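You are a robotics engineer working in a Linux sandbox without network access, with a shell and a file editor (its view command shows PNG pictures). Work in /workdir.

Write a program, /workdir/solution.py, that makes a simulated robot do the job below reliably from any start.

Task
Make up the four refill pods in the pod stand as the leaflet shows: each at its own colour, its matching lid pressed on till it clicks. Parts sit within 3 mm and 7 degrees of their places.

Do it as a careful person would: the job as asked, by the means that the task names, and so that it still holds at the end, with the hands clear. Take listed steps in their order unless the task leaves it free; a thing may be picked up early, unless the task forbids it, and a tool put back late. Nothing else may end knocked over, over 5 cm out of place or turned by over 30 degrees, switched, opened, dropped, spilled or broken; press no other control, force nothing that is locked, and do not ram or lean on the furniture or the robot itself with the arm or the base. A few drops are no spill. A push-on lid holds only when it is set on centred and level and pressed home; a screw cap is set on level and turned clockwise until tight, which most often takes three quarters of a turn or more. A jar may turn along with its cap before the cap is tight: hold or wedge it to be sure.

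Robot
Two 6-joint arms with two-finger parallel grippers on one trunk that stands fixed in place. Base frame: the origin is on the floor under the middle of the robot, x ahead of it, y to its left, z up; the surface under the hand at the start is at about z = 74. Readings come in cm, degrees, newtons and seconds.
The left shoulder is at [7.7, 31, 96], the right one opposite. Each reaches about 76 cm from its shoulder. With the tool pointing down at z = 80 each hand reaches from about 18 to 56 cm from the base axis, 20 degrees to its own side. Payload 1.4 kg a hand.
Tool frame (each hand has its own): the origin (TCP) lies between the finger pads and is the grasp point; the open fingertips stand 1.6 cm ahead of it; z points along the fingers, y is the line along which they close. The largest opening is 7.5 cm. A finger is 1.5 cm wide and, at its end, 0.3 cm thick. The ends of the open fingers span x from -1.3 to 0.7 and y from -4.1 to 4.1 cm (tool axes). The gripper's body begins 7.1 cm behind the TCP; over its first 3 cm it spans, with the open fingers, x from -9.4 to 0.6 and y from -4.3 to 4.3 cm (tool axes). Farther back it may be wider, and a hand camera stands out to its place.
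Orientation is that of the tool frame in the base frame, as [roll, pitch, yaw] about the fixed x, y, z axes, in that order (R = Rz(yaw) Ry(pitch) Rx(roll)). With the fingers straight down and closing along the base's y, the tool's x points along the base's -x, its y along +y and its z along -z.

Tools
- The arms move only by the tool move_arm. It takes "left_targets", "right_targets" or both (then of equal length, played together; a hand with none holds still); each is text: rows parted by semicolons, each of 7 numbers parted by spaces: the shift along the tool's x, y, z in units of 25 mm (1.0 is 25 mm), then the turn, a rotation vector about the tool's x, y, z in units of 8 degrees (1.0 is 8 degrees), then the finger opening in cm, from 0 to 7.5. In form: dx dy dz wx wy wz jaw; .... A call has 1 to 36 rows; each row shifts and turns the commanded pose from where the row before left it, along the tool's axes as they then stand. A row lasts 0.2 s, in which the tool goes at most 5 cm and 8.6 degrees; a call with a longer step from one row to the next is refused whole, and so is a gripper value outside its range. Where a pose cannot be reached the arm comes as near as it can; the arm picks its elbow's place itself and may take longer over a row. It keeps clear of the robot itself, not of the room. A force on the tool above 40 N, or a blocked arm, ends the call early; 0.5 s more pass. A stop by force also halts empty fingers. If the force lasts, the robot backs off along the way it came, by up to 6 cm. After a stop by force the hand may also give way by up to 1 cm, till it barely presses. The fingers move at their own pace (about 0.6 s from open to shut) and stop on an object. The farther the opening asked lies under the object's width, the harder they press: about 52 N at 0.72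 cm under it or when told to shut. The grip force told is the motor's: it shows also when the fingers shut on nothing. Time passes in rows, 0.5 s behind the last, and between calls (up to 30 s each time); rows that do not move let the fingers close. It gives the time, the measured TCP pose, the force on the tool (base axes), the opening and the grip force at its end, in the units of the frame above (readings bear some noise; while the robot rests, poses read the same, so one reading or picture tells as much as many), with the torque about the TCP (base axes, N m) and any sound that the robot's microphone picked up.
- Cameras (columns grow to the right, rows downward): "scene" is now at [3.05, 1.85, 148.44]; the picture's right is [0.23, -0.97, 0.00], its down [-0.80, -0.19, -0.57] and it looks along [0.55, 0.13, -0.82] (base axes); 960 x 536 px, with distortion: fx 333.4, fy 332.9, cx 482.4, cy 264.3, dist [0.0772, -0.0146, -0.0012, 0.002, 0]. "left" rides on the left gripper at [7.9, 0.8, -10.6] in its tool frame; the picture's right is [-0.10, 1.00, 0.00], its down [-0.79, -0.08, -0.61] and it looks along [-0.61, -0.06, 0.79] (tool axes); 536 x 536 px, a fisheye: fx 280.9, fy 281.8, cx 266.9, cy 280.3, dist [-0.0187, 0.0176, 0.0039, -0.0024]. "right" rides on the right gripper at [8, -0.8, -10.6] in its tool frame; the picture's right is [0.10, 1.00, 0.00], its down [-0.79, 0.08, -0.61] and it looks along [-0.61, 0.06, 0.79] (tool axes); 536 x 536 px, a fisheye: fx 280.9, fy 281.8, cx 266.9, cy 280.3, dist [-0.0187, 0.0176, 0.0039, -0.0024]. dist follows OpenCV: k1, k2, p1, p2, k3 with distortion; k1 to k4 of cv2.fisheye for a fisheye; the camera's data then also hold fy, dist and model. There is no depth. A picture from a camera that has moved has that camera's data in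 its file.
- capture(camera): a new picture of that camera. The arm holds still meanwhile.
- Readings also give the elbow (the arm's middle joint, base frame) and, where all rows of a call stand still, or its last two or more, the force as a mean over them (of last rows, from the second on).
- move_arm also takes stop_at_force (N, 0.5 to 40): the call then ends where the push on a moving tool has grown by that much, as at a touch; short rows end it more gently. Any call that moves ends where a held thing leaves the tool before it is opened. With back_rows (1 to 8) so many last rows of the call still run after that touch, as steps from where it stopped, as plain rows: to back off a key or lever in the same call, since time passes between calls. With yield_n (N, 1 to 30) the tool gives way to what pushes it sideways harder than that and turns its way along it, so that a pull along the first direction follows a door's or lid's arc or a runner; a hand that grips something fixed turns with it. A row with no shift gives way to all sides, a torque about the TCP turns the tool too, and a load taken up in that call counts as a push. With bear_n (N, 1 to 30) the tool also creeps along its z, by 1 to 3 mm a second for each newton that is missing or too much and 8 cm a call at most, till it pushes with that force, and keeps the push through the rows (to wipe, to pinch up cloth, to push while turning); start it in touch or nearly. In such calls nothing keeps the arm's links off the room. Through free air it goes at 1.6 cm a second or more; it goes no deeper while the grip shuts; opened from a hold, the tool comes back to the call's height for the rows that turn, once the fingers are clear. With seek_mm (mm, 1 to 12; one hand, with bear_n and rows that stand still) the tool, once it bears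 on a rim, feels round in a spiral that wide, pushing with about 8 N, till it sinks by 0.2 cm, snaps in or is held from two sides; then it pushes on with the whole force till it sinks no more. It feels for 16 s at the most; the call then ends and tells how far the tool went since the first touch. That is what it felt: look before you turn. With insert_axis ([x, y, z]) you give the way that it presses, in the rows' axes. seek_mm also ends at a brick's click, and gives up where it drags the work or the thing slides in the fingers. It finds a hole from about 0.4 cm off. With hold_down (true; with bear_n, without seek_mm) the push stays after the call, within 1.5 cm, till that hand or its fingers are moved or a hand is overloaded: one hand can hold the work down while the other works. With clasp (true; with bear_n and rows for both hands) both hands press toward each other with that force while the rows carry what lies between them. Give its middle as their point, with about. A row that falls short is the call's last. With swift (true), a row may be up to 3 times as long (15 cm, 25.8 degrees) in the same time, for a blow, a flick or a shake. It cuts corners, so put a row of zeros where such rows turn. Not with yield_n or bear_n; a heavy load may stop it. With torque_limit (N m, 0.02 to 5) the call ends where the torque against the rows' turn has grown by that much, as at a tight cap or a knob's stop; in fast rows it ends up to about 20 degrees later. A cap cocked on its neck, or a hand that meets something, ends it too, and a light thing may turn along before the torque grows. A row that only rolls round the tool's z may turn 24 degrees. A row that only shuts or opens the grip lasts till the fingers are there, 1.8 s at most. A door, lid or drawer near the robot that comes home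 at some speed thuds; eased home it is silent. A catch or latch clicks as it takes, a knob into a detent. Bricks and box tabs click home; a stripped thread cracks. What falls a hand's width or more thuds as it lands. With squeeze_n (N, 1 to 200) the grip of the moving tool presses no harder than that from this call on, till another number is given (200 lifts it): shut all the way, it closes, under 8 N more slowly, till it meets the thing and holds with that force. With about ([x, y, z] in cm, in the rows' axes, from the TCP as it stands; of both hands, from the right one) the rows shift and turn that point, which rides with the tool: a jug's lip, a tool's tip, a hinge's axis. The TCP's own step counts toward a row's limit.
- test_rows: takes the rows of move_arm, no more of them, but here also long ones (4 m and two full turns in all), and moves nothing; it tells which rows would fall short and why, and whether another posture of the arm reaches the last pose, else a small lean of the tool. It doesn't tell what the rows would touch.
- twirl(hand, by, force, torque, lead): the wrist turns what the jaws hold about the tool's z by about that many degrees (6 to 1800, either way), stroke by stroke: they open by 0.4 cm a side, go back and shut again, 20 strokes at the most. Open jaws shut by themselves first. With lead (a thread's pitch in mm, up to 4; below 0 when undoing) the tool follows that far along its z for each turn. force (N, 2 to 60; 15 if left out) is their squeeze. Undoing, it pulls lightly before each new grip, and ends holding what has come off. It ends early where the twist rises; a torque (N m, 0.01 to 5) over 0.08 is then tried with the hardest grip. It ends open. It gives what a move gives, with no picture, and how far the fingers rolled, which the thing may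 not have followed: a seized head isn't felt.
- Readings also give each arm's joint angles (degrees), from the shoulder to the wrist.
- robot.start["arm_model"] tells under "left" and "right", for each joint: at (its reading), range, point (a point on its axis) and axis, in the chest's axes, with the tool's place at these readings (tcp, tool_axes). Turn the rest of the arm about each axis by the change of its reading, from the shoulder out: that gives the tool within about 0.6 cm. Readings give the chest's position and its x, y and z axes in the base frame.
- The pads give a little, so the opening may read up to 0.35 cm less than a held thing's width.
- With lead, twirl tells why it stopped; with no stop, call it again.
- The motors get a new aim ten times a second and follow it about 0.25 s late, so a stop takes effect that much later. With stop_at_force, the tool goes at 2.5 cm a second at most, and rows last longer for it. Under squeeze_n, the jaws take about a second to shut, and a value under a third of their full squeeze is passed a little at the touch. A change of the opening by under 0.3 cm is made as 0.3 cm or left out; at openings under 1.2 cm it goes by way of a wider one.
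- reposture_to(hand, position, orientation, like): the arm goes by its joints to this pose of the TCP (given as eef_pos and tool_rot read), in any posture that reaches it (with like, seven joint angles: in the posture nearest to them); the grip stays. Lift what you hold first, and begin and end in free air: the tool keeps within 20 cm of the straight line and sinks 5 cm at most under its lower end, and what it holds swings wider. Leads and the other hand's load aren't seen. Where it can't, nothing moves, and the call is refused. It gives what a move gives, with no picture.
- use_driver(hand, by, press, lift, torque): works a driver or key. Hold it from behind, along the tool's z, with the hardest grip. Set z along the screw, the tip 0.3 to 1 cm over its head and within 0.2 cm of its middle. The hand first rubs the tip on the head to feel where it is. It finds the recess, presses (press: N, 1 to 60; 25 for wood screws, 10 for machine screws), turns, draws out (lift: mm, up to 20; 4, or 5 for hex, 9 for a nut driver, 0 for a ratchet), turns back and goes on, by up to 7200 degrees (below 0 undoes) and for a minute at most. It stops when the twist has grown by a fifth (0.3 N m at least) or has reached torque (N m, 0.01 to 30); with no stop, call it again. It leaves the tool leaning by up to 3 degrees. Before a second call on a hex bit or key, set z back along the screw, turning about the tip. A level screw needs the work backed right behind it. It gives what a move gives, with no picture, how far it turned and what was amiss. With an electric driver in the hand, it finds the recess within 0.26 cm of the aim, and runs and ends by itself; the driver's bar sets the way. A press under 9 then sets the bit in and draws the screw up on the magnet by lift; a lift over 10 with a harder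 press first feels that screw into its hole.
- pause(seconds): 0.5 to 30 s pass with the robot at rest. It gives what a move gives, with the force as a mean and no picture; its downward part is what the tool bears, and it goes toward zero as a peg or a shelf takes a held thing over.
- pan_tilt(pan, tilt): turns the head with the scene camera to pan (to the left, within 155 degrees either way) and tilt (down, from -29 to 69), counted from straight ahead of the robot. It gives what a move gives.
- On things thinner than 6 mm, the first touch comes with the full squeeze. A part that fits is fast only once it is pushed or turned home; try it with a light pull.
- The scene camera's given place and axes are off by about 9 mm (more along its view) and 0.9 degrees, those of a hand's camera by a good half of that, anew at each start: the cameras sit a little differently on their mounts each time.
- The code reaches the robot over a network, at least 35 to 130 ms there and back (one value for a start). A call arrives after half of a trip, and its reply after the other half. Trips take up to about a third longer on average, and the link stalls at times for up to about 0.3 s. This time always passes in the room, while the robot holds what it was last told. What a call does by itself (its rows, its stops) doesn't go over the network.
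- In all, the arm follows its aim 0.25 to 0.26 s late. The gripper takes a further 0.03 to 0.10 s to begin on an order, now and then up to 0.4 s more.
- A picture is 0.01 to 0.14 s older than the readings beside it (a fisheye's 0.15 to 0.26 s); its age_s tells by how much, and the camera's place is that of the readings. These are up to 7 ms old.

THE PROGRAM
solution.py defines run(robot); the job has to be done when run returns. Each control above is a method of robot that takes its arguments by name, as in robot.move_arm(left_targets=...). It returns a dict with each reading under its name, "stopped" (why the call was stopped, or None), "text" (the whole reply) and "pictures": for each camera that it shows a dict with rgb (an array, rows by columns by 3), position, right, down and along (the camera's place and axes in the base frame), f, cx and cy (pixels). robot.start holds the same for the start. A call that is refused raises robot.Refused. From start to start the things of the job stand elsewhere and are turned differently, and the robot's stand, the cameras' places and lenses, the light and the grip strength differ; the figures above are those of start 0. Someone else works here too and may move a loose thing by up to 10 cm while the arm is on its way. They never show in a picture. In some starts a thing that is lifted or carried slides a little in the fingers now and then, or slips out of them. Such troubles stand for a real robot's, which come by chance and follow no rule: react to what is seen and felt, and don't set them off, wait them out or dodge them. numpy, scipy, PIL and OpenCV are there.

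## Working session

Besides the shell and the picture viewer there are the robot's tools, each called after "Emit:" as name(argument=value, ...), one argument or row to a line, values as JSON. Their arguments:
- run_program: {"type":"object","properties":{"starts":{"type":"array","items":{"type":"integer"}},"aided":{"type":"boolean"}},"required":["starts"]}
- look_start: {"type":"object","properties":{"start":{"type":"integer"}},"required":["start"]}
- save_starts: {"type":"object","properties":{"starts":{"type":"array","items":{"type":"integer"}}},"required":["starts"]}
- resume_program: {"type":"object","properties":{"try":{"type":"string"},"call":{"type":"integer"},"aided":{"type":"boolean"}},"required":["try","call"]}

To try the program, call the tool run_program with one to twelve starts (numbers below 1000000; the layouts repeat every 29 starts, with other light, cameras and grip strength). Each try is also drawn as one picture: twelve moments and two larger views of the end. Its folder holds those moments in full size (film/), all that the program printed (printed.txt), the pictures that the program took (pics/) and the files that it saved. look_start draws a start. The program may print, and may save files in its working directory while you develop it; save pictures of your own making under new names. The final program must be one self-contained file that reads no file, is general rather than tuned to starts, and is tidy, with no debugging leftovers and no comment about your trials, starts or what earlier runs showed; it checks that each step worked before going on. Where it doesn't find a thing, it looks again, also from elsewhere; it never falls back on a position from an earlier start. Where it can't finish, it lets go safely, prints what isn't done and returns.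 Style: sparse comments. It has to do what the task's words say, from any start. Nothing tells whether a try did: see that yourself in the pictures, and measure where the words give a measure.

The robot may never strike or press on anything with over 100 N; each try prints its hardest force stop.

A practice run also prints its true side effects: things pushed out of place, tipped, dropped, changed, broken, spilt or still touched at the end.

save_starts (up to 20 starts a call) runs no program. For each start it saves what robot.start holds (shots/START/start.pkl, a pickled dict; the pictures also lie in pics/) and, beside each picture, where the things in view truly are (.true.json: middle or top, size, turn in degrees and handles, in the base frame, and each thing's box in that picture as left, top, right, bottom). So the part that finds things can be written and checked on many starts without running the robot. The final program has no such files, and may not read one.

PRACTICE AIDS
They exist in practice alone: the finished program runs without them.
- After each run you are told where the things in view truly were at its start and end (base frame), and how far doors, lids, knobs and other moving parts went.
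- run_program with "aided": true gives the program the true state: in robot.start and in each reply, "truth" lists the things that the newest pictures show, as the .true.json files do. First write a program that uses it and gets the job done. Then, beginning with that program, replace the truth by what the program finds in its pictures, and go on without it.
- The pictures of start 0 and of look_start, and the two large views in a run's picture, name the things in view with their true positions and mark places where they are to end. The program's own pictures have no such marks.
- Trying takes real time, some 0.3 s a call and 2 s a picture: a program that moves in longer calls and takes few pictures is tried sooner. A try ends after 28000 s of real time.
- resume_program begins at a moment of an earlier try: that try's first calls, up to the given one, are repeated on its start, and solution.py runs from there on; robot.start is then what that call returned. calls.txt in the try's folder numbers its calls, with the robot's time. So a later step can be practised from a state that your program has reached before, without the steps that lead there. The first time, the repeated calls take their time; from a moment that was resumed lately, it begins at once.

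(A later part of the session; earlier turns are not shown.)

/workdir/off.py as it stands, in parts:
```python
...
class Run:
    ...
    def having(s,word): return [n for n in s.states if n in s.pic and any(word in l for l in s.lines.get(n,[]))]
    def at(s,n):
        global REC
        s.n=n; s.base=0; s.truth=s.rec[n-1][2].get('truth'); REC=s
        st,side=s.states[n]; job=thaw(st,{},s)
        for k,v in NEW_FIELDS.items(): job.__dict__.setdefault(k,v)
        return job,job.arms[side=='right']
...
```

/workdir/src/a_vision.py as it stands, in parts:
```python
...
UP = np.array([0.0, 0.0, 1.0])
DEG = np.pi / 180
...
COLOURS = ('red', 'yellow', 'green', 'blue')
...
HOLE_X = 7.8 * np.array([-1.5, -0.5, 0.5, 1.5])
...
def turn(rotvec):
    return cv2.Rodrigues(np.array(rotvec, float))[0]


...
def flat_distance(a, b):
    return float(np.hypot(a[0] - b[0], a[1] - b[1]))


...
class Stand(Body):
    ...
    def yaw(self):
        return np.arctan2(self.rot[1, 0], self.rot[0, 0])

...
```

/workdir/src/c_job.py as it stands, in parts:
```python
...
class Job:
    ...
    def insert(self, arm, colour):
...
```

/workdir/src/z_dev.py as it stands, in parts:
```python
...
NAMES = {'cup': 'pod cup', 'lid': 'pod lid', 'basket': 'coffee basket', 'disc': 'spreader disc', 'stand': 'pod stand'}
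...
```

```bash
cd /workdir && sed -n 1,310p src/a_vision.py
```

```text
"""Makes up four refill pods in their stand: cups, then baskets, then discs, then lids.

The hand cameras are matched against edge models of the stand, the parts and the fingers.
That gives the place of each part and also calibrates the arms, whose readings are some degrees off.
Lengths are in cm, in the base frame unless a name says otherwise.
"""
from copy import copy

import cv2
import numpy as np
from scipy.linalg import block_diag
from scipy.ndimage import map_coordinates, uniform_filter1d
from scipy.spatial.transform import Rotation

UP = np.array([0.0, 0.0, 1.0])
DEG = np.pi / 180
TABLE_Z = 74.0
TRAY_Z = TABLE_Z + 0.4
TABLE_AREA = np.array([[22.0, -48.0], [66.0, 72.0]])
TABLE_RGB = np.array([0.917, 1.098, 0.984])
OPEN = 7.5
COLOURS = ('red', 'yellow', 'green', 'blue')
TINT = {'red': (0.82, -0.41, -0.41), 'yellow': (0.41, 0.41, -0.82), 'green': (-0.47, 0.75, -0.47),
        'blue': (-0.71, 0.0, 0.71), None: (0.0, 0.0, 1.0)}
BRIGHT = np.full(3, 0.58)
ANY_EDGE = 0.45  # weight of an edge of any colour beside that of the expected one

# Outlines of the round parts as (radius, height) from the foot up.
PROFILE = {
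    'cup': [(1.70, 0.0), (2.08, 2.48), (2.51, 2.50), (2.53, 2.80), (2.30, 2.82), (2.17, 3.48)],
    'basket': [(1.70, 0.0), (1.85, 0.30), (1.85, 3.80)],
    'disc': [(1.55, 0.02), (1.55, 0.20), (0.57, 0.21), (0.57, 1.15)],
    'lid': [(2.49, 0.0), (2.50, 2.15), (2.32, 2.345)],
    'ring': [(2.565, 2.0), (2.565, 3.6)],
}
MOUTH = {'cup': (1.955, 3.5), 'basket': (1.70, 3.79), 'ring': (2.165, 3.61)}
DOTS = (1.12, 0.108, 0.21)  # a disc's twelve holes: radius of their ring, their own, height
DIMPLE = 0.51  # radius of the dent in a lid's top
HOLE_X = 7.8 * np.array([-1.5, -0.5, 0.5, 1.5])
PLATE = (15.93, 3.93, 0.3, 1.93)  # half length, half width, heights of the lower and upper edge
LABEL = (2.52, -3.72, -2.79, 2.05)  # half length, from y, to y, height

# Outline of a finger in tool axes, y counted from its pad.
FINGER = np.array([[-4.93, 0.17, -3.5], [-0.77, 0.0, 1.6], [0.58, 0.0, 1.6], [0.58, 0.275, 1.6],
                   [0.66, 0.70, -1.18], [0.77, 1.55, -3.5], [0.9, 2.6, -6.2], [-7.0, 0.2, -6.2]])


def unit(v):
    return v / (np.linalg.norm(v, axis=-1, keepdims=True) + 1e-12)


def turn(rotvec):
    return cv2.Rodrigues(np.array(rotvec, float))[0]


def turn_of(matrix):
    return Rotation.from_matrix(matrix).as_rotvec()


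def heading(angle):
    return np.stack([np.cos(angle), np.sin(angle), np.zeros_like(angle)], -1)


def flat_distance(a, b):
    return float(np.hypot(a[0] - b[0], a[1] - b[1]))


def on_table(points):
    return ((points[..., :2] > TABLE_AREA[0]) & (points[..., :2] < TABLE_AREA[1])).all(-1)


def lattice(span, cell, dims=2):
    steps = np.arange(-round(span / cell), round(span / cell) + 1) * cell
    return np.stack(np.meshgrid(steps, steps, steps if dims == 3 else [0.0], indexing='ij'), -1).reshape(-1, 3)


def hits(profile, eye, points, reach):
    """Whether the rays from eye, out to reach times the way to each point, meet a round body."""
    d = points - eye
    dz = np.where(np.abs(d[:, 2]) < 1e-9, 1e-9, d[:, 2])
    out = np.zeros(len(points), bool)
    for (r0, z0), (r1, z1) in zip(profile, profile[1:]):
        t0, t1 = (z0 - eye[2]) / dz, (z1 - eye[2]) / dz
        lo, hi = np.maximum(np.minimum(t0, t1), 0), np.minimum(np.maximum(t0, t1), reach)
        slope = (r1 - r0) / (z1 - z0)
        r = r0 + slope * (eye[2] - z0)
        a = d[:, 0] ** 2 + d[:, 1] ** 2 - (slope * dz) ** 2
        b = d[:, :2] @ eye[:2] - r * slope * dz
        c = eye[:2] @ eye[:2] - r * r
        for t in (lo, hi, np.clip(-b / np.maximum(a, 1e-9), lo, hi)):
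            out |= (lo < hi) & ((a * t + 2 * b) * t + c < 0)
    return out


def edge_rows(points, tangents, outward, channel, tag):
    """Edge samples: point, tangent, outward direction, the colour that falls outward, a tag."""
    n = len(points)
    return np.hstack([points] + [np.broadcast_to(v, (n, 3)) for v in (tangents, outward, channel)]
                     + [np.full((n, 1), tag)])


def circle_rows(radius, z, channel, tag, angles=None):
    if angles is None:
        count = int(14 + 16 * radius)
        angles = (np.arange(count) + 0.5) * 2 * np.pi / count
    out = heading(angles)
    return edge_rows(out * np.reshape(radius, (-1, 1)) + UP * np.reshape(z, (-1, 1)),
                     np.cross(UP, out), out, channel, tag)


def line_rows(a, b, outward, channel, tag, spacing=0.6):
    a, b = np.array(a, float), np.array(b, float)
    count = max(2, int(np.linalg.norm(b - a) / spacing))
    share = (np.arange(count) + 1) / (count + 1)
    return edge_rows(a + share[:, None] * (b - a), unit(b - a), outward, channel, tag)


def edge_normals(rows, eye):
    normal = unit(np.cross(rows[:, 3:6], rows[:, :3] - eye))
    return normal * np.sign((normal * rows[:, 6:9]).sum(1))[:, None]


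def silhouette_rows(profile, eye, channel):
    rows = [circle_rows(r, z, channel, k) for k, (r, z) in enumerate(profile)]
    for k, ((r0, z0), (r1, z1)) in enumerate(zip(profile, profile[1:])):
        share = np.arange(0.15, z1 - z0 - 0.1, 0.25) / (z1 - z0)
        cos = (r0 + (r1 - r0) * (eye[2] - z0) / (z1 - z0)) / (np.hypot(*eye[:2]) + 1e-9)
        if abs(cos) < 0.95 and len(share):
            for side in (-1, 1):
                angles = np.full(len(share), np.arctan2(eye[1], eye[0]) + side * np.arccos(cos))
                rows.append(circle_rows(r0 + share * (r1 - r0), z0 + share * (z1 - z0), channel, 10 + k, angles))
    rows = np.vstack(rows)
    return rows[~hits(profile, eye, rows[:, :3] + 0.012 * edge_normals(rows, eye), 9.0)]


class Body:
    """Something with a pose whose edges can be looked for; slack is the doubt in that pose."""

    def __init__(self, pos, rot=None):
        self.pos = np.array(pos, float)
        self.rot = np.eye(3) if rot is None else rot
        self.slack = np.array([2.0, 2.0, 0.02, 0.05 * DEG, 0.05 * DEG, 10 * DEG])
        self.pivot = np.zeros(3)
        self.moved = np.zeros(6)
        self.match = 0.0
        self.seen = 0

    def local(self, points):
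        return (points - self.pos) @ self.rot

    def world(self, points):
        return np.asarray(points) @ self.rot.T + self.pos

    def shift(self, step):
        centre, rot = self.world(self.pivot), turn(step[3:])
        self.pos = centre + rot @ (self.pos - centre) + step[:3]
        self.rot = rot @ self.rot
        self.moved = self.moved + step

    def edges(self, eye):
        rows = self.local_edges(self.local(eye))
        rows[:, :9] = (rows[:, :9].reshape(-1, 3) @ self.rot.T).reshape(-1, 9)
        rows[:, :3] += self.pos
        return rows


class Part(Body):
    def __init__(self, kind, colour, pos, rot=None, seated=False):
        super().__init__(pos, rot)
        self.kind, self.colour = kind, colour
        self.radius, self.height = np.max(PROFILE[kind], 0)
        self.pivot = UP * (self.height if kind in MOUTH else self.height / 2)
        self.seated, self.filled = seated, False

    def top(self):
        return self.pos[2] + self.height

    def lean(self):
        return np.arccos(np.clip(self.rot[2, 2], -1, 1))

    def placed(self, pos, rot):
        """A copy, taken from the frame with this pose into the one that holds that frame."""
        return Part(self.kind, self.colour, pos + rot @ self.pos, rot @ self.rot, self.seated)

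    def relative_to(self, pos, rot):
        return self.placed(-pos @ rot, rot.T)

    def gap(self, points):
        x = self.local(points)
        return np.maximum(np.hypot(x[:, 0], x[:, 1]) - self.radius, x[:, 2] - self.height)

    def doubt(self, across, height, lean):
        self.slack = np.array([across, across, height, lean + 1e-4, lean + 1e-4, 3 * DEG * (self.kind == 'disc') + 1e-4])
        return self

    def __str__(self):
        return f'{self.colour} {self.kind}' if self.colour else self.kind

    def local_edges(self, eye):
        rows = [np.zeros((0, 13))]
        if self.kind in ('cup', 'lid') or self.kind == 'disc' and not self.seated:
            outline = silhouette_rows(PROFILE[self.kind], eye, TINT[self.colour])
            # On the near side a seated part meets its own colour, or its mirror image in the ring.
            rows.append(outline[(outline[:, 6:9] @ unit(eye * [1, 1, 0]) < 0.45) | (not self.seated)])
        if self.kind in MOUTH and eye[2] > self.height + 1 and not (self.filled and self.kind == 'cup'):
            rows.append(circle_rows(*MOUTH[self.kind], -BRIGHT, 20))
        if self.kind == 'basket' and self.seated:
            rows.append(circle_rows(1.88, self.height, BRIGHT, 21))
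        if self.kind == 'lid':
            toward = np.arctan2(eye[1], eye[0])
            rows.append(circle_rows(*PROFILE['lid'][1], BRIGHT, 24, toward + np.linspace(-1, 1, 15)))
            rows.append(circle_rows(DIMPLE, self.height, -BRIGHT, 25, toward + np.pi + np.linspace(-1.3, 1.3, 9)))
        if self.kind == 'disc':
            ring, radius, z = DOTS
            dot = circle_rows(radius, z, -BRIGHT, 22, np.arange(4) * np.pi / 2 + np.arctan2(eye[1], eye[0]))
            dots = np.vstack([dot + np.r_[ring * heading(k * np.pi / 6), np.zeros(10)] for k in range(12)])
            rows.append(dots[~hits(PROFILE['disc'], eye, dots[:, :3] + 0.05 * UP, 1.0)])
            if self.seated:
                rows.append(circle_rows(0.59, self.height, BRIGHT, 23))
        return np.vstack(rows)

    def hides(self, eye, points):
        eye, points = self.local(eye), self.local(points)
        hidden = hits(PROFILE[self.kind], eye, points, 1.0)
        if self.kind in MOUTH:
            radius, z = MOUTH[self.kind]
            crossing = eye + (points - eye) * ((eye[2] - z) / np.maximum(eye[2] - points[:, 2:], 1e-6))
            hidden &= np.maximum(np.hypot(*crossing.T[:2]), np.hypot(*points.T[:2])) > radius
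        return hidden


class Stand(Body):
    """The stand with the parts seated in it; pods holds those for each colour, in the stand's frame."""
    kind = 'stand'

    def __init__(self, xy, yaw, pods):
        super().__init__([xy[0], xy[1], TABLE_Z], turn(UP * yaw))
        self.pods = pods

    def yaw(self):
        return np.arctan2(self.rot[1, 0], self.rot[0, 0])

    def hole(self, colour):
        return self.world([HOLE_X[COLOURS.index(colour)], 0, PLATE[3]])

    def label(self, colour):
        half, y0, y1, z = LABEL
        return self.world(np.linspace([-0.9 * half, 0, 0], [0.9 * half, 0, 0], 9) + [HOLE_X[COLOURS.index(colour)], (y0 + y1) / 2, z])

    def contents(self):
        return [part for parts in self.pods.values() for part in parts]

    def top(self):
        return self.pos[2] + max([MOUTH['ring'][1]] + [part.top() for part in self.contents()])

    def without(self, colour):
        other = copy(self)
        other.pods = {**self.pods, colour: []}
        return other

    def gap(self, points):
        x = self.local(points)
        plate = np.max(np.c_[np.abs(x[:, :2]), x[:, 2]] - [PLATE[0], PLATE[1], PLATE[3]], 1)
        radius, top = PROFILE['ring'][1]
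        rings = np.maximum(np.hypot(np.abs(x[:, :1] - HOLE_X).min(1), x[:, 1]) - radius, x[:, 2] - top)
        return np.min([plate, rings] + [part.gap(x) for part in self.contents()], 0)

    def covers(self, points, margin):
        return (np.abs(self.local(points)[..., :2]) < np.array(PLATE[:2]) + margin).all(-1)

    def local_edges(self, eye):
        x, y, low, top = PLATE
        corners = np.array([[-x, -y, 0], [x, -y, 0], [x, y, 0], [-x, y, 0]])
        rows = []
        for k in range(4):
            a, b = corners[k], corners[(k + 1) % 4]
            out = np.cross(unit(b - a), UP)
            if (eye - a) @ out < -1:
                rows.append(line_rows(a + top * UP, b + top * UP, out, -BRIGHT, 40))
            elif (eye - a) @ out > 1 and k > 0:
                rows.append(line_rows(a + low * UP, b + low * UP, out, -BRIGHT, 40, 1.5))
        half, y0, y1, z = LABEL
        for colour, x in zip(COLOURS, HOLE_X):
            corners = np.array([[x - half, y0, z], [x + half, y0, z], [x + half, y1, z], [x - half, y1, z]])
            for k in range(4):
                a, b = corners[k], corners[(k + 1) % 4]
                rows.append(line_rows(a, b, np.cross(unit(b - a), UP), TINT[colour], 30, 0.4))
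            if self.pods[colour]:
                top = self.pods[colour][-1]
                edges = top.edges(eye)
                rows.append(edges[~np.isin(edges[:, 12], (21, 22, 24))])
                if top.kind == 'disc':
                    edges = self.pods[colour][1].edges(eye)
                    rows.append(edges[edges[:, 12] == 21])
            else:
                inner = circle_rows(*MOUTH['ring'], -BRIGHT, 20)
                inner = inner[inner[:, 6:9] @ (eye - [x, 0, 0]) > -0.1 * (eye[2] - 3)]
                rows.append(np.vstack([inner, circle_rows(*PROFILE['ring'][1], BRIGHT, 21)]) + np.eye(13)[0] * x)
        rows = np.vstack(rows)
        return rows[~self.local_hides(eye, rows[:, :3] + 0.03 * UP)]

    def local_hides(self, eye, points):
        return np.any([hits(PROFILE['ring'], eye - [x, 0, 0], points - [x, 0, 0], 1.0) for x in HOLE_X]
                      + [part.hides(eye, points) for part in self.contents() if part.kind != 'disc'], 0)

    def hides(self, eye, points):
        return self.local_hides(self.local(eye), self.local(points))


class Fingers(Body):
```

```bash
cd /workdir && sed -n 310,600p src/a_vision.py
```

```text
class Fingers(Body):
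    kind = 'fingers'

    def __init__(self, tcp, tool, opening):
        super().__init__(tcp, tool)
        self.opening = opening
        self.slack = np.r_[[0.5] * 3, [0.4 * DEG] * 3]

    def outline(self, side):
        return (FINGER + [0, self.opening / 2, 0]) * [1, side, 1]

    def local_edges(self, eye):
        rows = []
        for side in (-1, 1):
            v = self.outline(side)
            rows += [line_rows(v[0], v[1], [0, -side, 0], -BRIGHT, 0, 0.5),
                     line_rows(v[2], v[3], UP, -BRIGHT, 1),
                     line_rows(v[3], v[4], [0, side, 0], -BRIGHT, 2, 0.35),
                     line_rows(v[4], v[5], [0, side, 0], -BRIGHT, 3, 0.3)]
        return np.vstack(rows)


class View(Body):
    """A hand camera's picture, balanced on the table's colour so that the table's brightness is 1."""

    def __init__(self, picture, lens, fingers, cov, tone):
        super().__init__(fingers.world(lens[0]), fingers.rot @ lens[1])
        self.pivot, self.cov, self.moved_cov = self.local(fingers.pos), cov, cov
        self.focal = np.array([picture['f'], picture['fy']])
        self.centre = np.array([picture['cx'], picture['cy']])
        self.dist = np.r_[np.array(picture['dist'])[::-1], 1.0]
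        self.size = np.array(picture['rgb'].shape[1::-1])
        self.occluders, self.held = [], None
        self.lens_rot, self.opening = lens[1], fingers.opening
        self.whole = np.zeros(self.size[::-1], np.uint8)
        cv2.circle(self.whole, tuple(self.centre.astype(int)), int(1.08 * self.focal[0]), 1, -1)
        self.whole[:4] = self.whole[-4:] = self.whole[:, :4] = self.whole[:, -4:] = 0
        self.free = self.whole * (self.gripper_mask(fingers) == 0)
        rgb = cv2.GaussianBlur(picture['rgb'].astype(np.float32), (0, 0), 0.6)
        smooth = cv2.GaussianBlur(rgb, (0, 0), 0.8)
        self.tone = self.table_tone(smooth, tone)
        gain = (TABLE_RGB / self.tone).astype(np.float32)
        self.rgb, logs = rgb * gain, np.log(smooth * gain + 0.03)
        red, blue, light = logs[..., 0] - logs[..., 1], logs[..., 2] - logs[..., 1], self.rgb.mean(2)
        self.layers = {
            'red': (red > 0.45) & (blue > -0.5),
            'yellow': (blue < -0.45) & (red > -0.05) & (red < 0.6),
            'green': (red < -0.36) & (blue < -0.2),
            'blue': (blue > 0.3) & (red < 0),
            'table': (np.abs(red + 0.18) < 0.1) & (np.abs(blue + 0.11) < 0.1) & (light > 0.4),
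            'dark': (light < 0.68) & (red > -0.12) & (red < 0.4) & (np.abs(blue) < 0.3),
            'white': np.clip((blue + 0.25) / 0.1, 0.6, 4) * ((light > 0.55) & (np.abs(red) < 0.3) & (np.abs(blue) < 0.3)),
        }

    def project(self, points):
        x = self.local(points)
        radius = np.hypot(x[..., 0], x[..., 1]) + 1e-12
        angle = np.minimum(np.arctan2(radius, x[..., 2]), 1.4)
        return x[..., :2] * (angle * np.polyval(self.dist, angle ** 2) / radius)[..., None] * self.focal + self.centre

    def gripper_mask(self, fingers):
        mask = np.zeros_like(self.whole)
        bar = np.array([[0.9, y, -5.9] for y in (-9, -4, 0, 4, 9)] + [[4, y, -11.5] for y in (9, 4, 0, -4, -9)])
        for outline in (fingers.outline(-1), fingers.outline(1), bar):
            dense = np.vstack([np.linspace(a, b, 6) for a, b in zip(outline, np.roll(outline, -1, 0))])
            cv2.fillPoly(mask, [np.round(self.project(fingers.world(dense))).astype(np.int32)], 1)
        return cv2.dilate(mask, np.ones((7, 7), np.uint8))

    def table_tone(self, rgb, tone):
        """The table's colour in this picture, sought near the one it last had."""
        points = lattice(34, 0.5) + [self.pos[0], self.pos[1], TABLE_Z]
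        points = points[on_table(points)]
        samples = self.sample(rgb, self.project(points[self.visible(points)])) + 1
        tone = np.median(samples, 0) if tone is None else tone
        for _ in range(3):
            alike = np.log(samples / tone).std(1) < 0.045
            if alike.sum() > 100:
                tone = np.median(samples[alike], 0)
        return tone

    def sample(self, image, uv):
        col, row = np.moveaxis(np.clip(np.round(uv), 0, self.size - 1).astype(int), -1, 0)
        return image[row, col]

    def sight(self, body):
        """The pixels where a body can show: the fingers hide neither themselves nor a wide held part."""
        unmasked = body is not None and (body.kind == 'fingers' or body is self.held and body.kind != 'disc')
        return self.whole if unmasked else self.free

    def visible(self, points, body=None):
        ok = self.sample(self.sight(body), self.project(points)) > 0
        if body is not None and body is self.held and body.kind in ('cup', 'lid'):
            _, y, z = self.lens_rot @ (self.local(points) - self.pivot).T
            ok &= (np.abs(y) < self.opening / 2 - 0.15) | (z > 1.7)
        for other in self.occluders:
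            if other is not body and ok.any():
                ok[ok] = ~other.hides(self.pos, points[ok])
        return ok

    def expected_edges(self, body):
        """The body's edges in sight: rows, 3-D normals, pixels, pixel normals, pixels per cm."""
        rows = body.edges(self.pos)
        normal = edge_normals(rows, self.pos)
        margin = normal * np.linalg.norm(rows[:, :3] - self.pos, axis=1, keepdims=True) * 2 / self.focal[0]
        ok = self.visible(rows[:, :3] + margin + 0.03 * UP, body) & self.visible(rows[:, :3] - margin + 0.03 * UP, body)
        rows, normal = rows[ok], normal[ok]
        uv = self.project(rows[:, :3])
        across = unit((self.project(rows[:, :3] + 0.01 * rows[:, 3:6]) - uv)[:, ::-1] * [1, -1])
        scale = ((self.project(rows[:, :3] + 0.01 * normal) - uv) * across).sum(1) * 100
        return rows, normal, uv, across * np.sign(scale)[:, None], np.abs(scale)

    def measure(self, body, reach):
        """For each edge sample: point, gradient, miss in pixels, whether an edge was found, tag."""
        rows, normal, uv, across, scale = self.expected_edges(body)
        steps = np.arange(-reach - 1, reach + 1.01, 0.5)
        at = uv[:, None] + steps[:, None] * across[:, None]
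        level = np.stack([map_coordinates(self.rgb[..., c], [at[..., 1], at[..., 0]], order=1, mode='nearest')
                          for c in range(3)], -1)
        change = level[:, :-2] - level[:, 2:]
        fall = (change * rows[:, None, 9:12]).sum(2) + ANY_EDGE * np.linalg.norm(change, axis=2)
        a, b, c = fall[:, :-2], fall[:, 1:-1], fall[:, 2:]
        peaks = np.where((b >= a) & (b >= c), b, 0) * np.exp(-0.5 * (steps[2:-2] / reach) ** 2)
        index = np.arange(len(rows)), peaks.argmax(1)
        miss = steps[2:-2][index[1]] + 0.25 * (a - c)[index] / np.minimum((a - 2 * b + c)[index], -1e-6)
        return rows[:, :3], normal * scale[:, None], miss, peaks[index] > 0.04, rows[:, 12]

    def fit(self, bodies, reaches=(4, 2.5, 1.5, 1.5), camera=True):
        """Moves the bodies, and the camera, until the model's edges lie on the picture's."""
        everything = [self] + list(bodies)
        prior = block_diag(np.linalg.inv(self.cov) if camera else 1e12 * np.eye(6),
                           *[np.diag(body.slack ** -2.0) for body in bodies])
        for reach in reaches:
            blocks, misses = [], []
            for k, body in enumerate(bodies, 1):
                points, gradient, miss, found, _ = self.measure(body, reach)
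                body.seen = len(points)
                body.match = np.mean(found & (np.abs(miss) < 0.9)) if len(points) else 0.0
                points, gradient = points[found], gradient[found]
                block = np.zeros((len(points), len(prior)))
                for slot, sign in ((0, -1), (k, 1)):
                    lever = points - everything[slot].world(everything[slot].pivot)
                    block[:, 6 * slot:6 * slot + 6] = sign * np.hstack([gradient, np.cross(lever, gradient)])
                blocks.append(block)
                misses.append(miss[found])
            jac, miss = np.vstack(blocks), np.concatenate(misses)
            total = np.concatenate([self.moved * camera] + [body.moved for body in bodies])
            step = np.zeros(len(prior))
            for width in (reach, 0.5 * reach, 0.3 * reach, 0.3 * reach):
                weighted = jac.T * (0.4 * reach) ** -2 / (1 + ((jac @ step - miss) / width) ** 2)
                info = weighted @ jac + prior
                step = np.linalg.solve(info, weighted @ miss - prior @ total)
            for body, part in zip(everything, step.reshape(-1, 6)):
                body.shift(part)
        if camera:
            self.moved_cov = np.linalg.inv(info)[:6, :6]

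    def slide(self, body, offsets):
        """Shifts the body by that offset which puts its edges on the strongest matching ones."""
        rows, _, _, across, _ = self.expected_edges(body)
        rows, across = rows[rows[:, 12] != 22], across[rows[:, 12] != 22]
        if not len(rows):
            return
        rows, across = rows[::1 + len(rows) // 160], across[::1 + len(rows) // 160]
        smooth = cv2.GaussianBlur(self.rgb, (0, 0), 1.2)
        uv = self.project(rows[:, :3] + offsets[:, None])
        fall = ((self.sample(smooth, uv - 1.5 * across) - self.sample(smooth, uv + 1.5 * across)) * rows[:, 9:12]).sum(2)
        body.shift(np.r_[offsets[(np.tanh(fall / 0.12) * self.sample(self.sight(body), uv)).sum(1).argmax()], 0, 0, 0])

    def top_view(self, centre, z, span, cell):
        """A level grid at height z, its pixels, and which of them the picture shows."""
        points = lattice(span, cell) + [centre[0], centre[1], z]
        points = points.reshape(2 * round(span / cell) + 1, -1, 3)
        uv = self.project(points)
        known = self.sample(self.free, uv) * (np.linalg.norm(points - self.pos, axis=2) < 48)
        return points, uv, known.astype(np.float32)

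    def shows(self, layer, points, body=None):
        """For those of the points that are in sight, whether they belong to a colour layer."""
        return self.sample(self.layers[layer], self.project(points[self.visible(points, body)]))

    def share(self, layer, points, body=None):
        shown = self.shows(layer, points, body)
        return shown.sum() / max(len(shown), 1)

    def spin_disc(self, disc, offsets=np.zeros((1, 3))):
        """Shifts and turns a disc onto its ring of holes, and tells how well that ring shows."""
        angles = np.arange(96) * 2 * np.pi / 96
        points = disc.world(heading(angles) * DOTS[0] + UP * DOTS[2])
        ok = self.visible(points, disc) & ~disc.hides(self.pos, points + 0.05 * UP)
        uv = self.project(points + offsets[:, None])
        level = map_coordinates(self.rgb.mean(2), [uv[..., 1], uv[..., 0]], order=1)
        dark = (uniform_filter1d(level, 8, mode='wrap') - level)[:, ok]
        wave = dark @ np.exp(12j * angles[ok]) / (np.sqrt(ok.sum() * (dark ** 2).sum(1) / 2) + 0.1)
        best = (np.abs(wave) * np.abs(dark @ np.exp(12j * angles[ok]))).argmax()
        disc.shift(np.r_[offsets[best], 0, 0, 0])
        disc.rot = disc.rot @ turn(UP * np.angle(wave[best]) / 12)
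        return abs(wave[best])

    def confirms(self, part):
        """Whether enough of a fitted part is in sight, and its edges and its face both look right."""
        if part.seen < 0.4 * len(part.edges(self.pos)) or part.match < 0.62:
            return False
        if part.kind == 'disc':
            return self.spin_disc(part) > 0.45
        face = lattice(1.0, 0.25) + UP * (part.height + 0.03)
        return self.share(part.colour or 'dark', part.world(face), part) > 0.7

    def blobs(self, layer, height, radius, centre, span):
        """Places near a centre where a colour layer shows a round patch."""
        points, uv, known = self.top_view(centre, TRAY_Z + height, span + 3, 0.2)
        field = self.sample(self.layers[layer], uv).astype(np.float32)
        if layer == 'white':
            known = known * (field > 0)
        distance = np.linalg.norm(lattice(3.6, 0.2), axis=1).reshape(37, 37)

        def mean(kernel):
            kernel = (kernel / kernel.sum()).astype(np.float32)
            cover = cv2.filter2D(known, -1, kernel)
            return cv2.filter2D(field * known, -1, kernel) / np.maximum(cover, 0.05), cover

        (inside, cover), (around, _) = mean(distance < radius), mean(np.abs(distance - radius - 0.9) < 0.4)
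        score = (inside - around * (1.0 if layer == 'white' else 0.7)) * np.minimum(cover / 0.6, 1)
        score[np.linalg.norm(points[..., :2] - centre[:2], axis=2) > span] = 0
        for other in self.occluders:
            if other.kind == 'stand':
                score[other.covers(points, 0.5)] = 0
        peaks = []
        while score.max() > 0.3 and len(peaks) < 8:
            peaks.append(points[np.unravel_index(score.argmax(), score.shape)])
            score[np.linalg.norm(points - peaks[-1], axis=2) < radius + 1.2] = 0
        return peaks

    def find_parts(self, centre, span):
        """The parts that stand upright on the table or a tray within span of a place."""
        guesses = [(kind, colour, peak) for colour in COLOURS for kind, height in (('cup', 2.6), ('lid', 1.4))
                   for peak in self.blobs(colour, height, 2.0, centre, span)[:2]]
        guesses += [('basket', None, peak) for peak in self.blobs('dark', 3.8, 1.5, centre, span)]
        guesses += [('disc', None, peak) for peak in self.blobs('white', 0.3, 1.4, centre, span)]
        found = []
        for part in sorted(filter(None, [self.match_part(*guess) for guess in guesses]), key=lambda part: -part.match):
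            if all(flat_distance(part.pos, other.pos) > 3 and (not part.colour or str(part) != str(other))
                   for other in found):
                found.append(part)
        return found

    def match_part(self, kind, colour, near):
        sway = np.sqrt(self.moved_cov[3, 3] + self.moved_cov[4, 4])
        part = Part(kind, colour, [near[0], near[1], TRAY_Z]).doubt(3.0, 0.3 + 20 * sway, sway)
        everything = self.occluders
        self.occluders = [other for other in everything
                          if other is self.held or other.kind == 'stand' or flat_distance(other.pos, near) > 3]
        self.slide(part, lattice(1.2 if colour else 0.6, 0.1))
        if kind == 'disc':
            self.spin_disc(part, lattice(0.3, 0.06))
        self.fit([part], (4, 2.5, 1.5, 1.5) if sway > DEG else (2.5, 1.5, 1.5), camera=False)
        good = abs(part.moved[2]) < 0.9 + 50 * sway and self.confirms(part)
        if good and self.share('table', part.world(circle_rows(part.radius + 0.6, 0, UP, 0)[:, :3]), part) > 0.45:
            part.moved[2] += TRAY_Z - TABLE_Z
        self.occluders = everything
        return part.doubt(3.0, 0.12, 0) if good else None

    def find_stand(self, centre, span):
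        """Where the stand may be, by its dark plate: a place and a direction, give or take half a turn."""
        cell = 0.5
        points, uv, known = self.top_view(centre, TABLE_Z + 1.5, span + 18, cell)
        field = (self.sample(self.layers['dark'], uv) * 1.0 - self.sample(self.layers['table'], uv)) * known
        window = lattice(18, cell).reshape(73, 73, 3)
        best = (-np.inf,)
        for yaw in np.arange(0, 180, 4) * DEG:
            beyond = (np.abs(window @ turn(UP * yaw))[..., :2] - PLATE[:2]).max(2)
            inside, around = beyond < -0.3, np.abs(beyond - 1.6) < 0.8
            score = cv2.filter2D(field, -1, inside / inside.sum() - 0.7 * around / around.sum(),
                                 borderType=cv2.BORDER_CONSTANT)[36:-36, 36:-36]
            index = np.unravel_index(score.argmax(), score.shape)
            if score[index] > best[0]:
                best = score[index], points[36:-36, 36:-36][index], yaw
        return best[1:]

    def match_stand(self, guess, span, reaches, known=False):
        """The stand fitted from a guess, and a copy of this view with the camera's pose set right by it."""
        stand, view = copy(guess), copy(self)
        view.occluders = [stand] + [other for other in self.occluders if other.kind != 'stand']
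        if span:
            view.slide(stand, lattice(span, span / 14))
        view.fit([stand], reaches + (4, 2.5, 1.5, 1.5))
        _, gradient, miss, found, _ = view.measure(stand, 1.5)
        good, weight = found & (np.abs(miss) < 1.1), (unit(gradient) @ stand.rot[:, :2]) ** 2
        labels = np.concatenate([view.shows(colour, stand.label(colour)) for colour in COLOURS])
        # The fit must be borne out along the stand, across it, and by the colours of its labels.
        stand.match = min(good @ weight / np.maximum(weight.sum(0), 12)) * (labels.sum() + 2 * known > (len(labels) + 3) / 2)
        return stand, view
```

```bash
cd /workdir && ls runs/ | tail -30; grep -n "TROUBLE" runs/011_*/debug.txt | cut -c1-160; for d in runs/011_*; do echo $d $(grep -c " stand " $d/debug.txt) $(grep " stand " $d/debug.txt | awk '{for(i=1;i<=NF;i++) if($i=="m") print $(i+1)}' | sort -n | awk '{a[NR]=$1} END{print a[1],a[int(NR*.1)+1],a[int(NR/2)],a[NR]}') $(tail -1 $d/debug.txt); done
```

```text
002_start1
004_start1
005_start1
005_start7
006_start1
007_start3
008_start3
009_start16
009_start4
010_start0
010_start10
010_start13
010_start21
010_start25
010_start4
011_start11
011_start12
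011_start14
011_start15
011_start17
011_start18
011_start19
011_start2
011_start5
011_start6
011_start8
011_start9
runs/011_start11/debug.txt:253:#287 TROUBLE the yellow lid could not be lined up
runs/011_start11/debug.txt:262:#294 TROUBLE the yellow lid did not go in
runs/011_start14/debug.txt:318:#364 TROUBLE the lid did not click
runs/011_start14/debug.txt:334:#382 TROUBLE the lid did not click
runs/011_start14/debug.txt:351:#404 TROUBLE the lid did not click
runs/011_start14/debug.txt:366:#424 TROUBLE the lid did not click
runs/011_start14/debug.txt:382:#442 TROUBLE the lid did not click
runs/011_start14/debug.txt:396:#459 TROUBLE the lid did not click
runs/011_start15/debug.txt:145:#155 TROUBLE a disc has left its place
runs/011_start15/debug.txt:197:#211 TROUBLE a disc has left its place
runs/011_start15/debug.txt:277:#305 TROUBLE a lid has left its place
runs/011_start18/debug.txt:91:#97 TROUBLE a basket has left its place
runs/011_start2/debug.txt:80:#83 TROUBLE the basket slipped out of the hand
runs/011_start2/debug.txt:122:#143 TROUBLE no basket is to be seen
runs/011_start2/debug.txt:133:#169 TROUBLE no basket is to be seen
runs/011_start6/debug.txt:123:#128 TROUBLE a disc has left its place
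runs/011_start6/debug.txt:127:#130 TROUBLE a disc has left its place
runs/011_start6/debug.txt:191:#213 TROUBLE the disc could not be lined up
runs/011_start6/debug.txt:308:#362 TROUBLE the lid does not sit right
runs/011_start6/debug.txt:320:#390 TROUBLE no lid is to be seen
runs/011_start6/debug.txt:331:#416 TROUBLE no lid is to be seen
runs/011_start6/debug.txt:363:#469 TROUBLE the red lid could not be lined up
runs/011_start8/debug.txt:140:#157 TROUBLE the disc slipped out of the hand
runs/011_start9/debug.txt:6:#6 TROUBLE a cup has left its place
runs/011_start9/debug.txt:198:#220 TROUBLE the disc did not go in
runs/011_start11 50 0.5 0.55 0.86 0.99 calls 385 wall 1327.07 cpu 158.98
runs/011_start12 33 0.71 0.77 0.93 1.0 calls 391 wall 1166.99 cpu 94.19
runs/011_start14 35 0.68 0.8 0.92 0.98 calls 460 wall 1380.71 cpu 89.26
runs/011_start15 35 0.64 0.73 0.95 1.0 calls 366 wall 1155.43 cpu 105.99
runs/011_start17 33 0.63 0.8 0.89 0.99 calls 386 wall 1154.08 cpu 101.33
runs/011_start18 35 0.68 0.71 0.87 1.0 calls 369 wall 1143.35 cpu 95.93
runs/011_start19 35 0.61 0.71 0.92 1.0 calls 382 wall 1187.95 cpu 100.77
runs/011_start2 27 0.73 0.84 0.92 0.98 calls 314 wall 1029.76 cpu 121.32
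runs/011_start5 33 0.62 0.87 0.91 0.98 calls 374 wall 1145.51 cpu 90.83
runs/011_start6 68 0.37 0.47 0.7 0.97 calls 492 wall 1874.75 cpu 277.02
runs/011_start8 33 0.7 0.76 0.92 0.98 calls 354 wall 1114.9 cpu 94.4
runs/011_start9 34 0.61 0.67 0.89 0.99 calls 358 wall 1116.43 cpu 98.13
```

```bash
cd /workdir && cat tmp/t5.py; cat tmp/t16.py; cat tmp/vs.py
```

```text
import sys; sys.path.insert(0,'/workdir')
from off import *
for r in runs(*sys.argv[1:]):
    out=[]; glob_=[]
    for n in r.having('stand'):
        job,arm=r.at(n); v0=job.look(arm)
        F=job.stand_fits(v0,arm.pose()[0])
        bs,bv=max(F,key=lambda f:f[0].match)
        c=min(COLOURS,key=lambda c:flat_distance(bs.hole(c),arm.pose()[0]))
        if n%3==0:
            job.stand=None; G=job.stand_fits(v0,arm.pose()[0]); F+=G; glob_.append(max(s.match for s,v in G)>.55)
        d=[np.linalg.norm(v.local(s.hole(c)+4*UP)-bv.local(bs.hole(c)+4*UP)) for s,v in F]
        if bs.match<.65 or any(s.match>.45 and e>.1 for (s,v),e in zip(F,d)):
            print(r.name,n,[len(p) for p in job.pods.values()],' '.join('%.2f(%.2f)'%(s.match,e) for (s,v),e in zip(F,d) if s.match))
        out.append(bs.match)
    print(r.name,len(out),np.percentile(out,[0,10,50]),'global',sum(glob_),len(glob_))
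import sys; sys.path.insert(0,'/workdir')
from off import *
r=Run('011_start6'); ims=[]
le=Stand.local_edges
def nopods(self,eye):
    e=le(self,eye); return e[np.isin(e[:,12],(30,40))]
for n in (195,439):
    job,arm=r.at(n); v=job.look(arm); v.cov=v.cov+np.diag([.3]*3+[1.5*DEG]*3)**2
    g=Stand(job.stand.pos,job.stand.yaw(),job.pods); g.slack[[0,1,5]]=.4,.4,1.5*DEG
    Stand.local_edges=nopods
    s,w=v.match_stand(g,0,(6,6,6),True); print(s.match,s.pos,w.moved[:3],w.moved[3:]/DEG)
    Stand.local_edges=le
    im=overlay(w,[s],4)
    ims.append(im[60:1360,380:1580] if n==195 else cv2.resize(im[100:1140,560:1520],(1200,1300)))
cv2.imwrite('/workdir/tmp/a.png',cv2.resize(np.hstack(ims),None,fx=.8,fy=.8,interpolation=cv2.INTER_AREA))
import sys,cv2,numpy as np,glob
# vs.py dir cols half scale n n n ... : crops round the fingertips
d=sys.argv[1]; d=d if '/' in d else glob.glob('runs/'+d+'*')[0]; cols,h,sc=int(sys.argv[2]),int(sys.argv[3]),float(sys.argv[4]); ims=[]
for n in sys.argv[5:]:
    im=cv2.imread(f'{d}/v{int(n):03d}.jpg'); im=cv2.copyMakeBorder(im,400,400,400,400,0)[400+450-h:400+450+h,400+534-h:400+534+h]
    im=cv2.resize(im,None,fx=sc,fy=sc,interpolation=cv2.INTER_CUBIC if sc>1 else cv2.INTER_AREA); cv2.putText(im,n,(5,20),0,.7,(0,0,255),2); ims.append(im)
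while len(ims)%cols: ims.append(ims[0]*0)
cv2.imwrite('tmp/a.png',np.vstack([np.hstack(ims[i:i+cols]) for i in range(0,len(ims),cols)]))
```

```bash
cd /workdir && cat > tmp/t17.py <<'EOF'
import sys; sys.path.insert(0,'/workdir')
from off import *
r=Run(sys.argv[1])
print(r.start['truth'][0])
last=None
for n in r.having('stand'):
    job,arm=r.at(n)
    if not job.stand: continue
    T=[t for t in r.truth if t['name']=='pod stand']
    if not T: continue
    t=T[0]; c=np.array(t['centre']); R=turn(UP*t['yaw']*DEG)
    if np.cos(t['yaw']*DEG-job.stand.yaw())<0: R=R@turn(UP*np.pi)
    s=''
    for k,col in enumerate(COLOURS):
        for p in job.pods[col]:
            tt=[u for u in r.truth if u['name']==NAMES[p.kind] and flat_distance(u['centre'],c+R@p.pos)<1.5]
            if tt:
                l=(np.array(tt[0]['centre'])-c)@R
                s+=' %s%s st(%.2f %.2f) tr(%.2f %.2f t%s)'%(col[0],p.kind[0],p.pos[0]-HOLE_X[k],p.pos[1],l[0]-HOLE_X[k],l[1],tt[0]['tilt'])
        s+=' |'
    if n in map(int,sys.argv[2:]) or len(sys.argv)<3: print(n,t['centre'],t['yaw'],job.stand.pos[:2],job.stand.yaw()/DEG,s)
EOF
python3 tmp/t17.py 011_start6 195 439 | cut -c1-1500; sed -n 165,195p runs/011_start6/debug.txt | cut -c1-220
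```

```text
{'name': 'pod stand', 'centre': [41.6, 22.3, 75.8], 'size': [32.0, 8.0, 3.6], 'yaw': 11.0, 'tilt': 0, 'foot_top_z': [74.0, 77.6]}
195 [41.6, 22.3, 75.8] 11.0 [41.24 22.16] 11.889576176680466  rc st(-0.01 0.07) tr(0.09 0.02 t0) rb st(-0.03 0.03) tr(0.19 -0.00 t0) | yc st(0.02 0.02) tr(0.13 0.02 t0) yb st(0.06 0.02) tr(0.13 0.02 t0) | gc st(-0.01 0.09) tr(0.06 -0.06 t0) gb st(-0.05 0.04) tr(0.06 -0.06 t0) gd st(0.05 -0.01) tr(0.16 -0.08 t0) | bc st(-0.04 0.10) tr(0.11 -0.05 t0) bb st(-0.02 0.10) tr(0.11 -0.05 t0) bd st(0.02 0.10) tr(0.01 -0.03 t0) |
439 [41.6, 22.3, 75.8] 11.0 [41.36 22.1 ] 11.999360690806245  rc st(-0.05 0.06) tr(0.09 0.02 t0) rb st(-0.06 0.04) tr(0.19 -0.00 t0) rd st(-0.10 0.06) tr(0.09 0.02 t0) | yc st(-0.03 0.05) tr(0.04 0.04 t0) yd st(-0.12 -0.03) tr(-0.06 0.06 t0) | gc st(-0.01 0.09) tr(-0.04 -0.04 t0) gb st(-0.05 0.04) tr(-0.04 -0.04 t0) gd st(0.05 -0.01) tr(-0.04 -0.04 t0) gl st(-0.01 0.09) tr(-0.04 -0.04 t0) | bc st(-0.04 0.10) tr(0.09 -0.15 t0) bd st(0.02 0.10) tr(-0.01 -0.13 t0) bl st(-0.04 0.10) tr(0.09 -0.15 t0) |
#175 pod disc [45.11 22.96 79.5 ] lean [-1.98  0.88] m 0.94 66 moved [ 0.1  -0.02 -0.  ] TRUE [45.6, 23.0] [79.5, 80.7] tilt 0

#175 PLAN right disc [ 43.85 -19.3   74.42] -> [32.  0. 74.] tilt 8.0 swing 0.0 t None
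#178 parts right moved [-0.04  0.02  0.13] [-0.03 -0.08  0.05] | blue lid 50.9 -18.5 74.32 m0.96; green lid 42.9 -11.4 74.48 m0.87; red lid 43.7 -26.4 74.50 m0.81; disc 43.5 -18.9 74.31 m0.78; disc 51.4 -26.1 74.24 m0.81
#179 settle [ 0.1   0.15 -0.13] F [ 0.4 -0.1  1.4] w 2.57
#180 settle [0.07 0.02 0.  ] F [ 0.3 -0.7  2. ] w 2.57
#181 grip 1.08 16.8
#183 held disc [31.89 -0.   78.85] lean [0.21 0.08] m 0.62 40 moved [0.02 0.05 0.04] TRUE [31.8, 0.3] [78.7, 80.0] tilt 0
#183 held disc [31.83 -0.08 78.91] lean [2.59 3.98] m 0.71 42 moved [-0.01  0.01  0.1 ] TRUE [31.8, 0.3] [78.7, 80.0] tilt 0
#185 settle [-0.09 -0.07  0.03] F [-1.1 -1.3  4.1] w 1.08

#187 PLAN left disc [32.  0. 74.] -> yellow tilt 8.0 swing 0.0 t 315.0
#190 parts left moved [-0.01 -0.01 -0.02] [ 0.01 -0.01  0.01] | disc 31.4 -0.1 74.06 m0.99
#191 settle [ 0.06 -0.18 -0.2 ] F [0.  0.4 0.5] w 2.57
#192 settle [ 0.02  0.02 -0.04] F [ 0.1 -0.2  1. ] w 2.57
#193 grip 1.08 19.8
#195 stand [41.34 22.18 74.  ] 12.07 m 0.52 201 moved [-0.01  0.    0.03] [ 0.08 -0.2  -0.01]
#197 stand [41.31 22.28 74.  ] 12.23 m 0.75 351 moved [-0.01 -0.01  0.02] [ 0.05  0.05 -0.02]
#199 stand [41.27 22.21 73.99] 12.1 m 0.52 186 moved [-0.    0.    0.08] [ 0.08 -0.17  0.  ]
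#201 stand [41.29 22.32 74.  ] 12.26 m 0.76 363 moved [ 0. -0.  0.] [ 0.05  0.04 -0.  ]
#203 stand [41.34 22.13 73.99] 11.95 m 0.5 181 moved [-0.01  0.02  0.05] [ 0.09 -0.15  0.03]
#205 stand [41.29 22.3  74.  ] 12.22 m 0.78 355 moved [ 0.  0. -0.] [0.04 0.06 0.  ]
#207 stand [41.33 22.12 73.99] 11.99 m 0.54 211 moved [-0.    0.01  0.05] [-0.07 -0.26  0.02]
#209 stand [41.3  22.28 74.  ] 12.3 m 0.78 351 moved [ 0.   -0.   -0.03] [ 0.01  0.12 -0.  ]
#211 stand [41.33 22.12 74.  ] 11.98 m 0.49 187 moved [-0.    0.01  0.02] [ 0.13 -0.17  0.03]
#213 stand [41.3  22.29 74.  ] 12.24 m 0.78 347 moved [-0.    0.    0.04] [0.04 0.04 0.  ]
#213 TROUBLE the disc could not be lined up
#215 stand [41.25 22.16 73.99] 12.05 m 0.55 206 moved [0.   0.01 0.06] [-0.03 -0.31  0.02]
#215 held disc [37.25 21.37 81.52] lean [-0.48  0.27] m 0.95 41 moved [-0.04  0.02  0.01] TRUE [37.7, 21.6] [81.4, 82.6] tilt 0
#215 pod yellow cup [37.4  21.38 76.03] lean [ 0.01 -0.01] m 0.75 24 moved [-0.05  0.01  0.  ] TRUE [37.9, 21.6] [76.0, 79.5] tilt 0
#215 pod basket [37.35 21.39 76.31] lean [ 0.01 -0.01] m 0.86 51 moved [-0.14  0.02 -0.01] TRUE [37.9, 21.6] [76.3, 80.1] tilt 0
```

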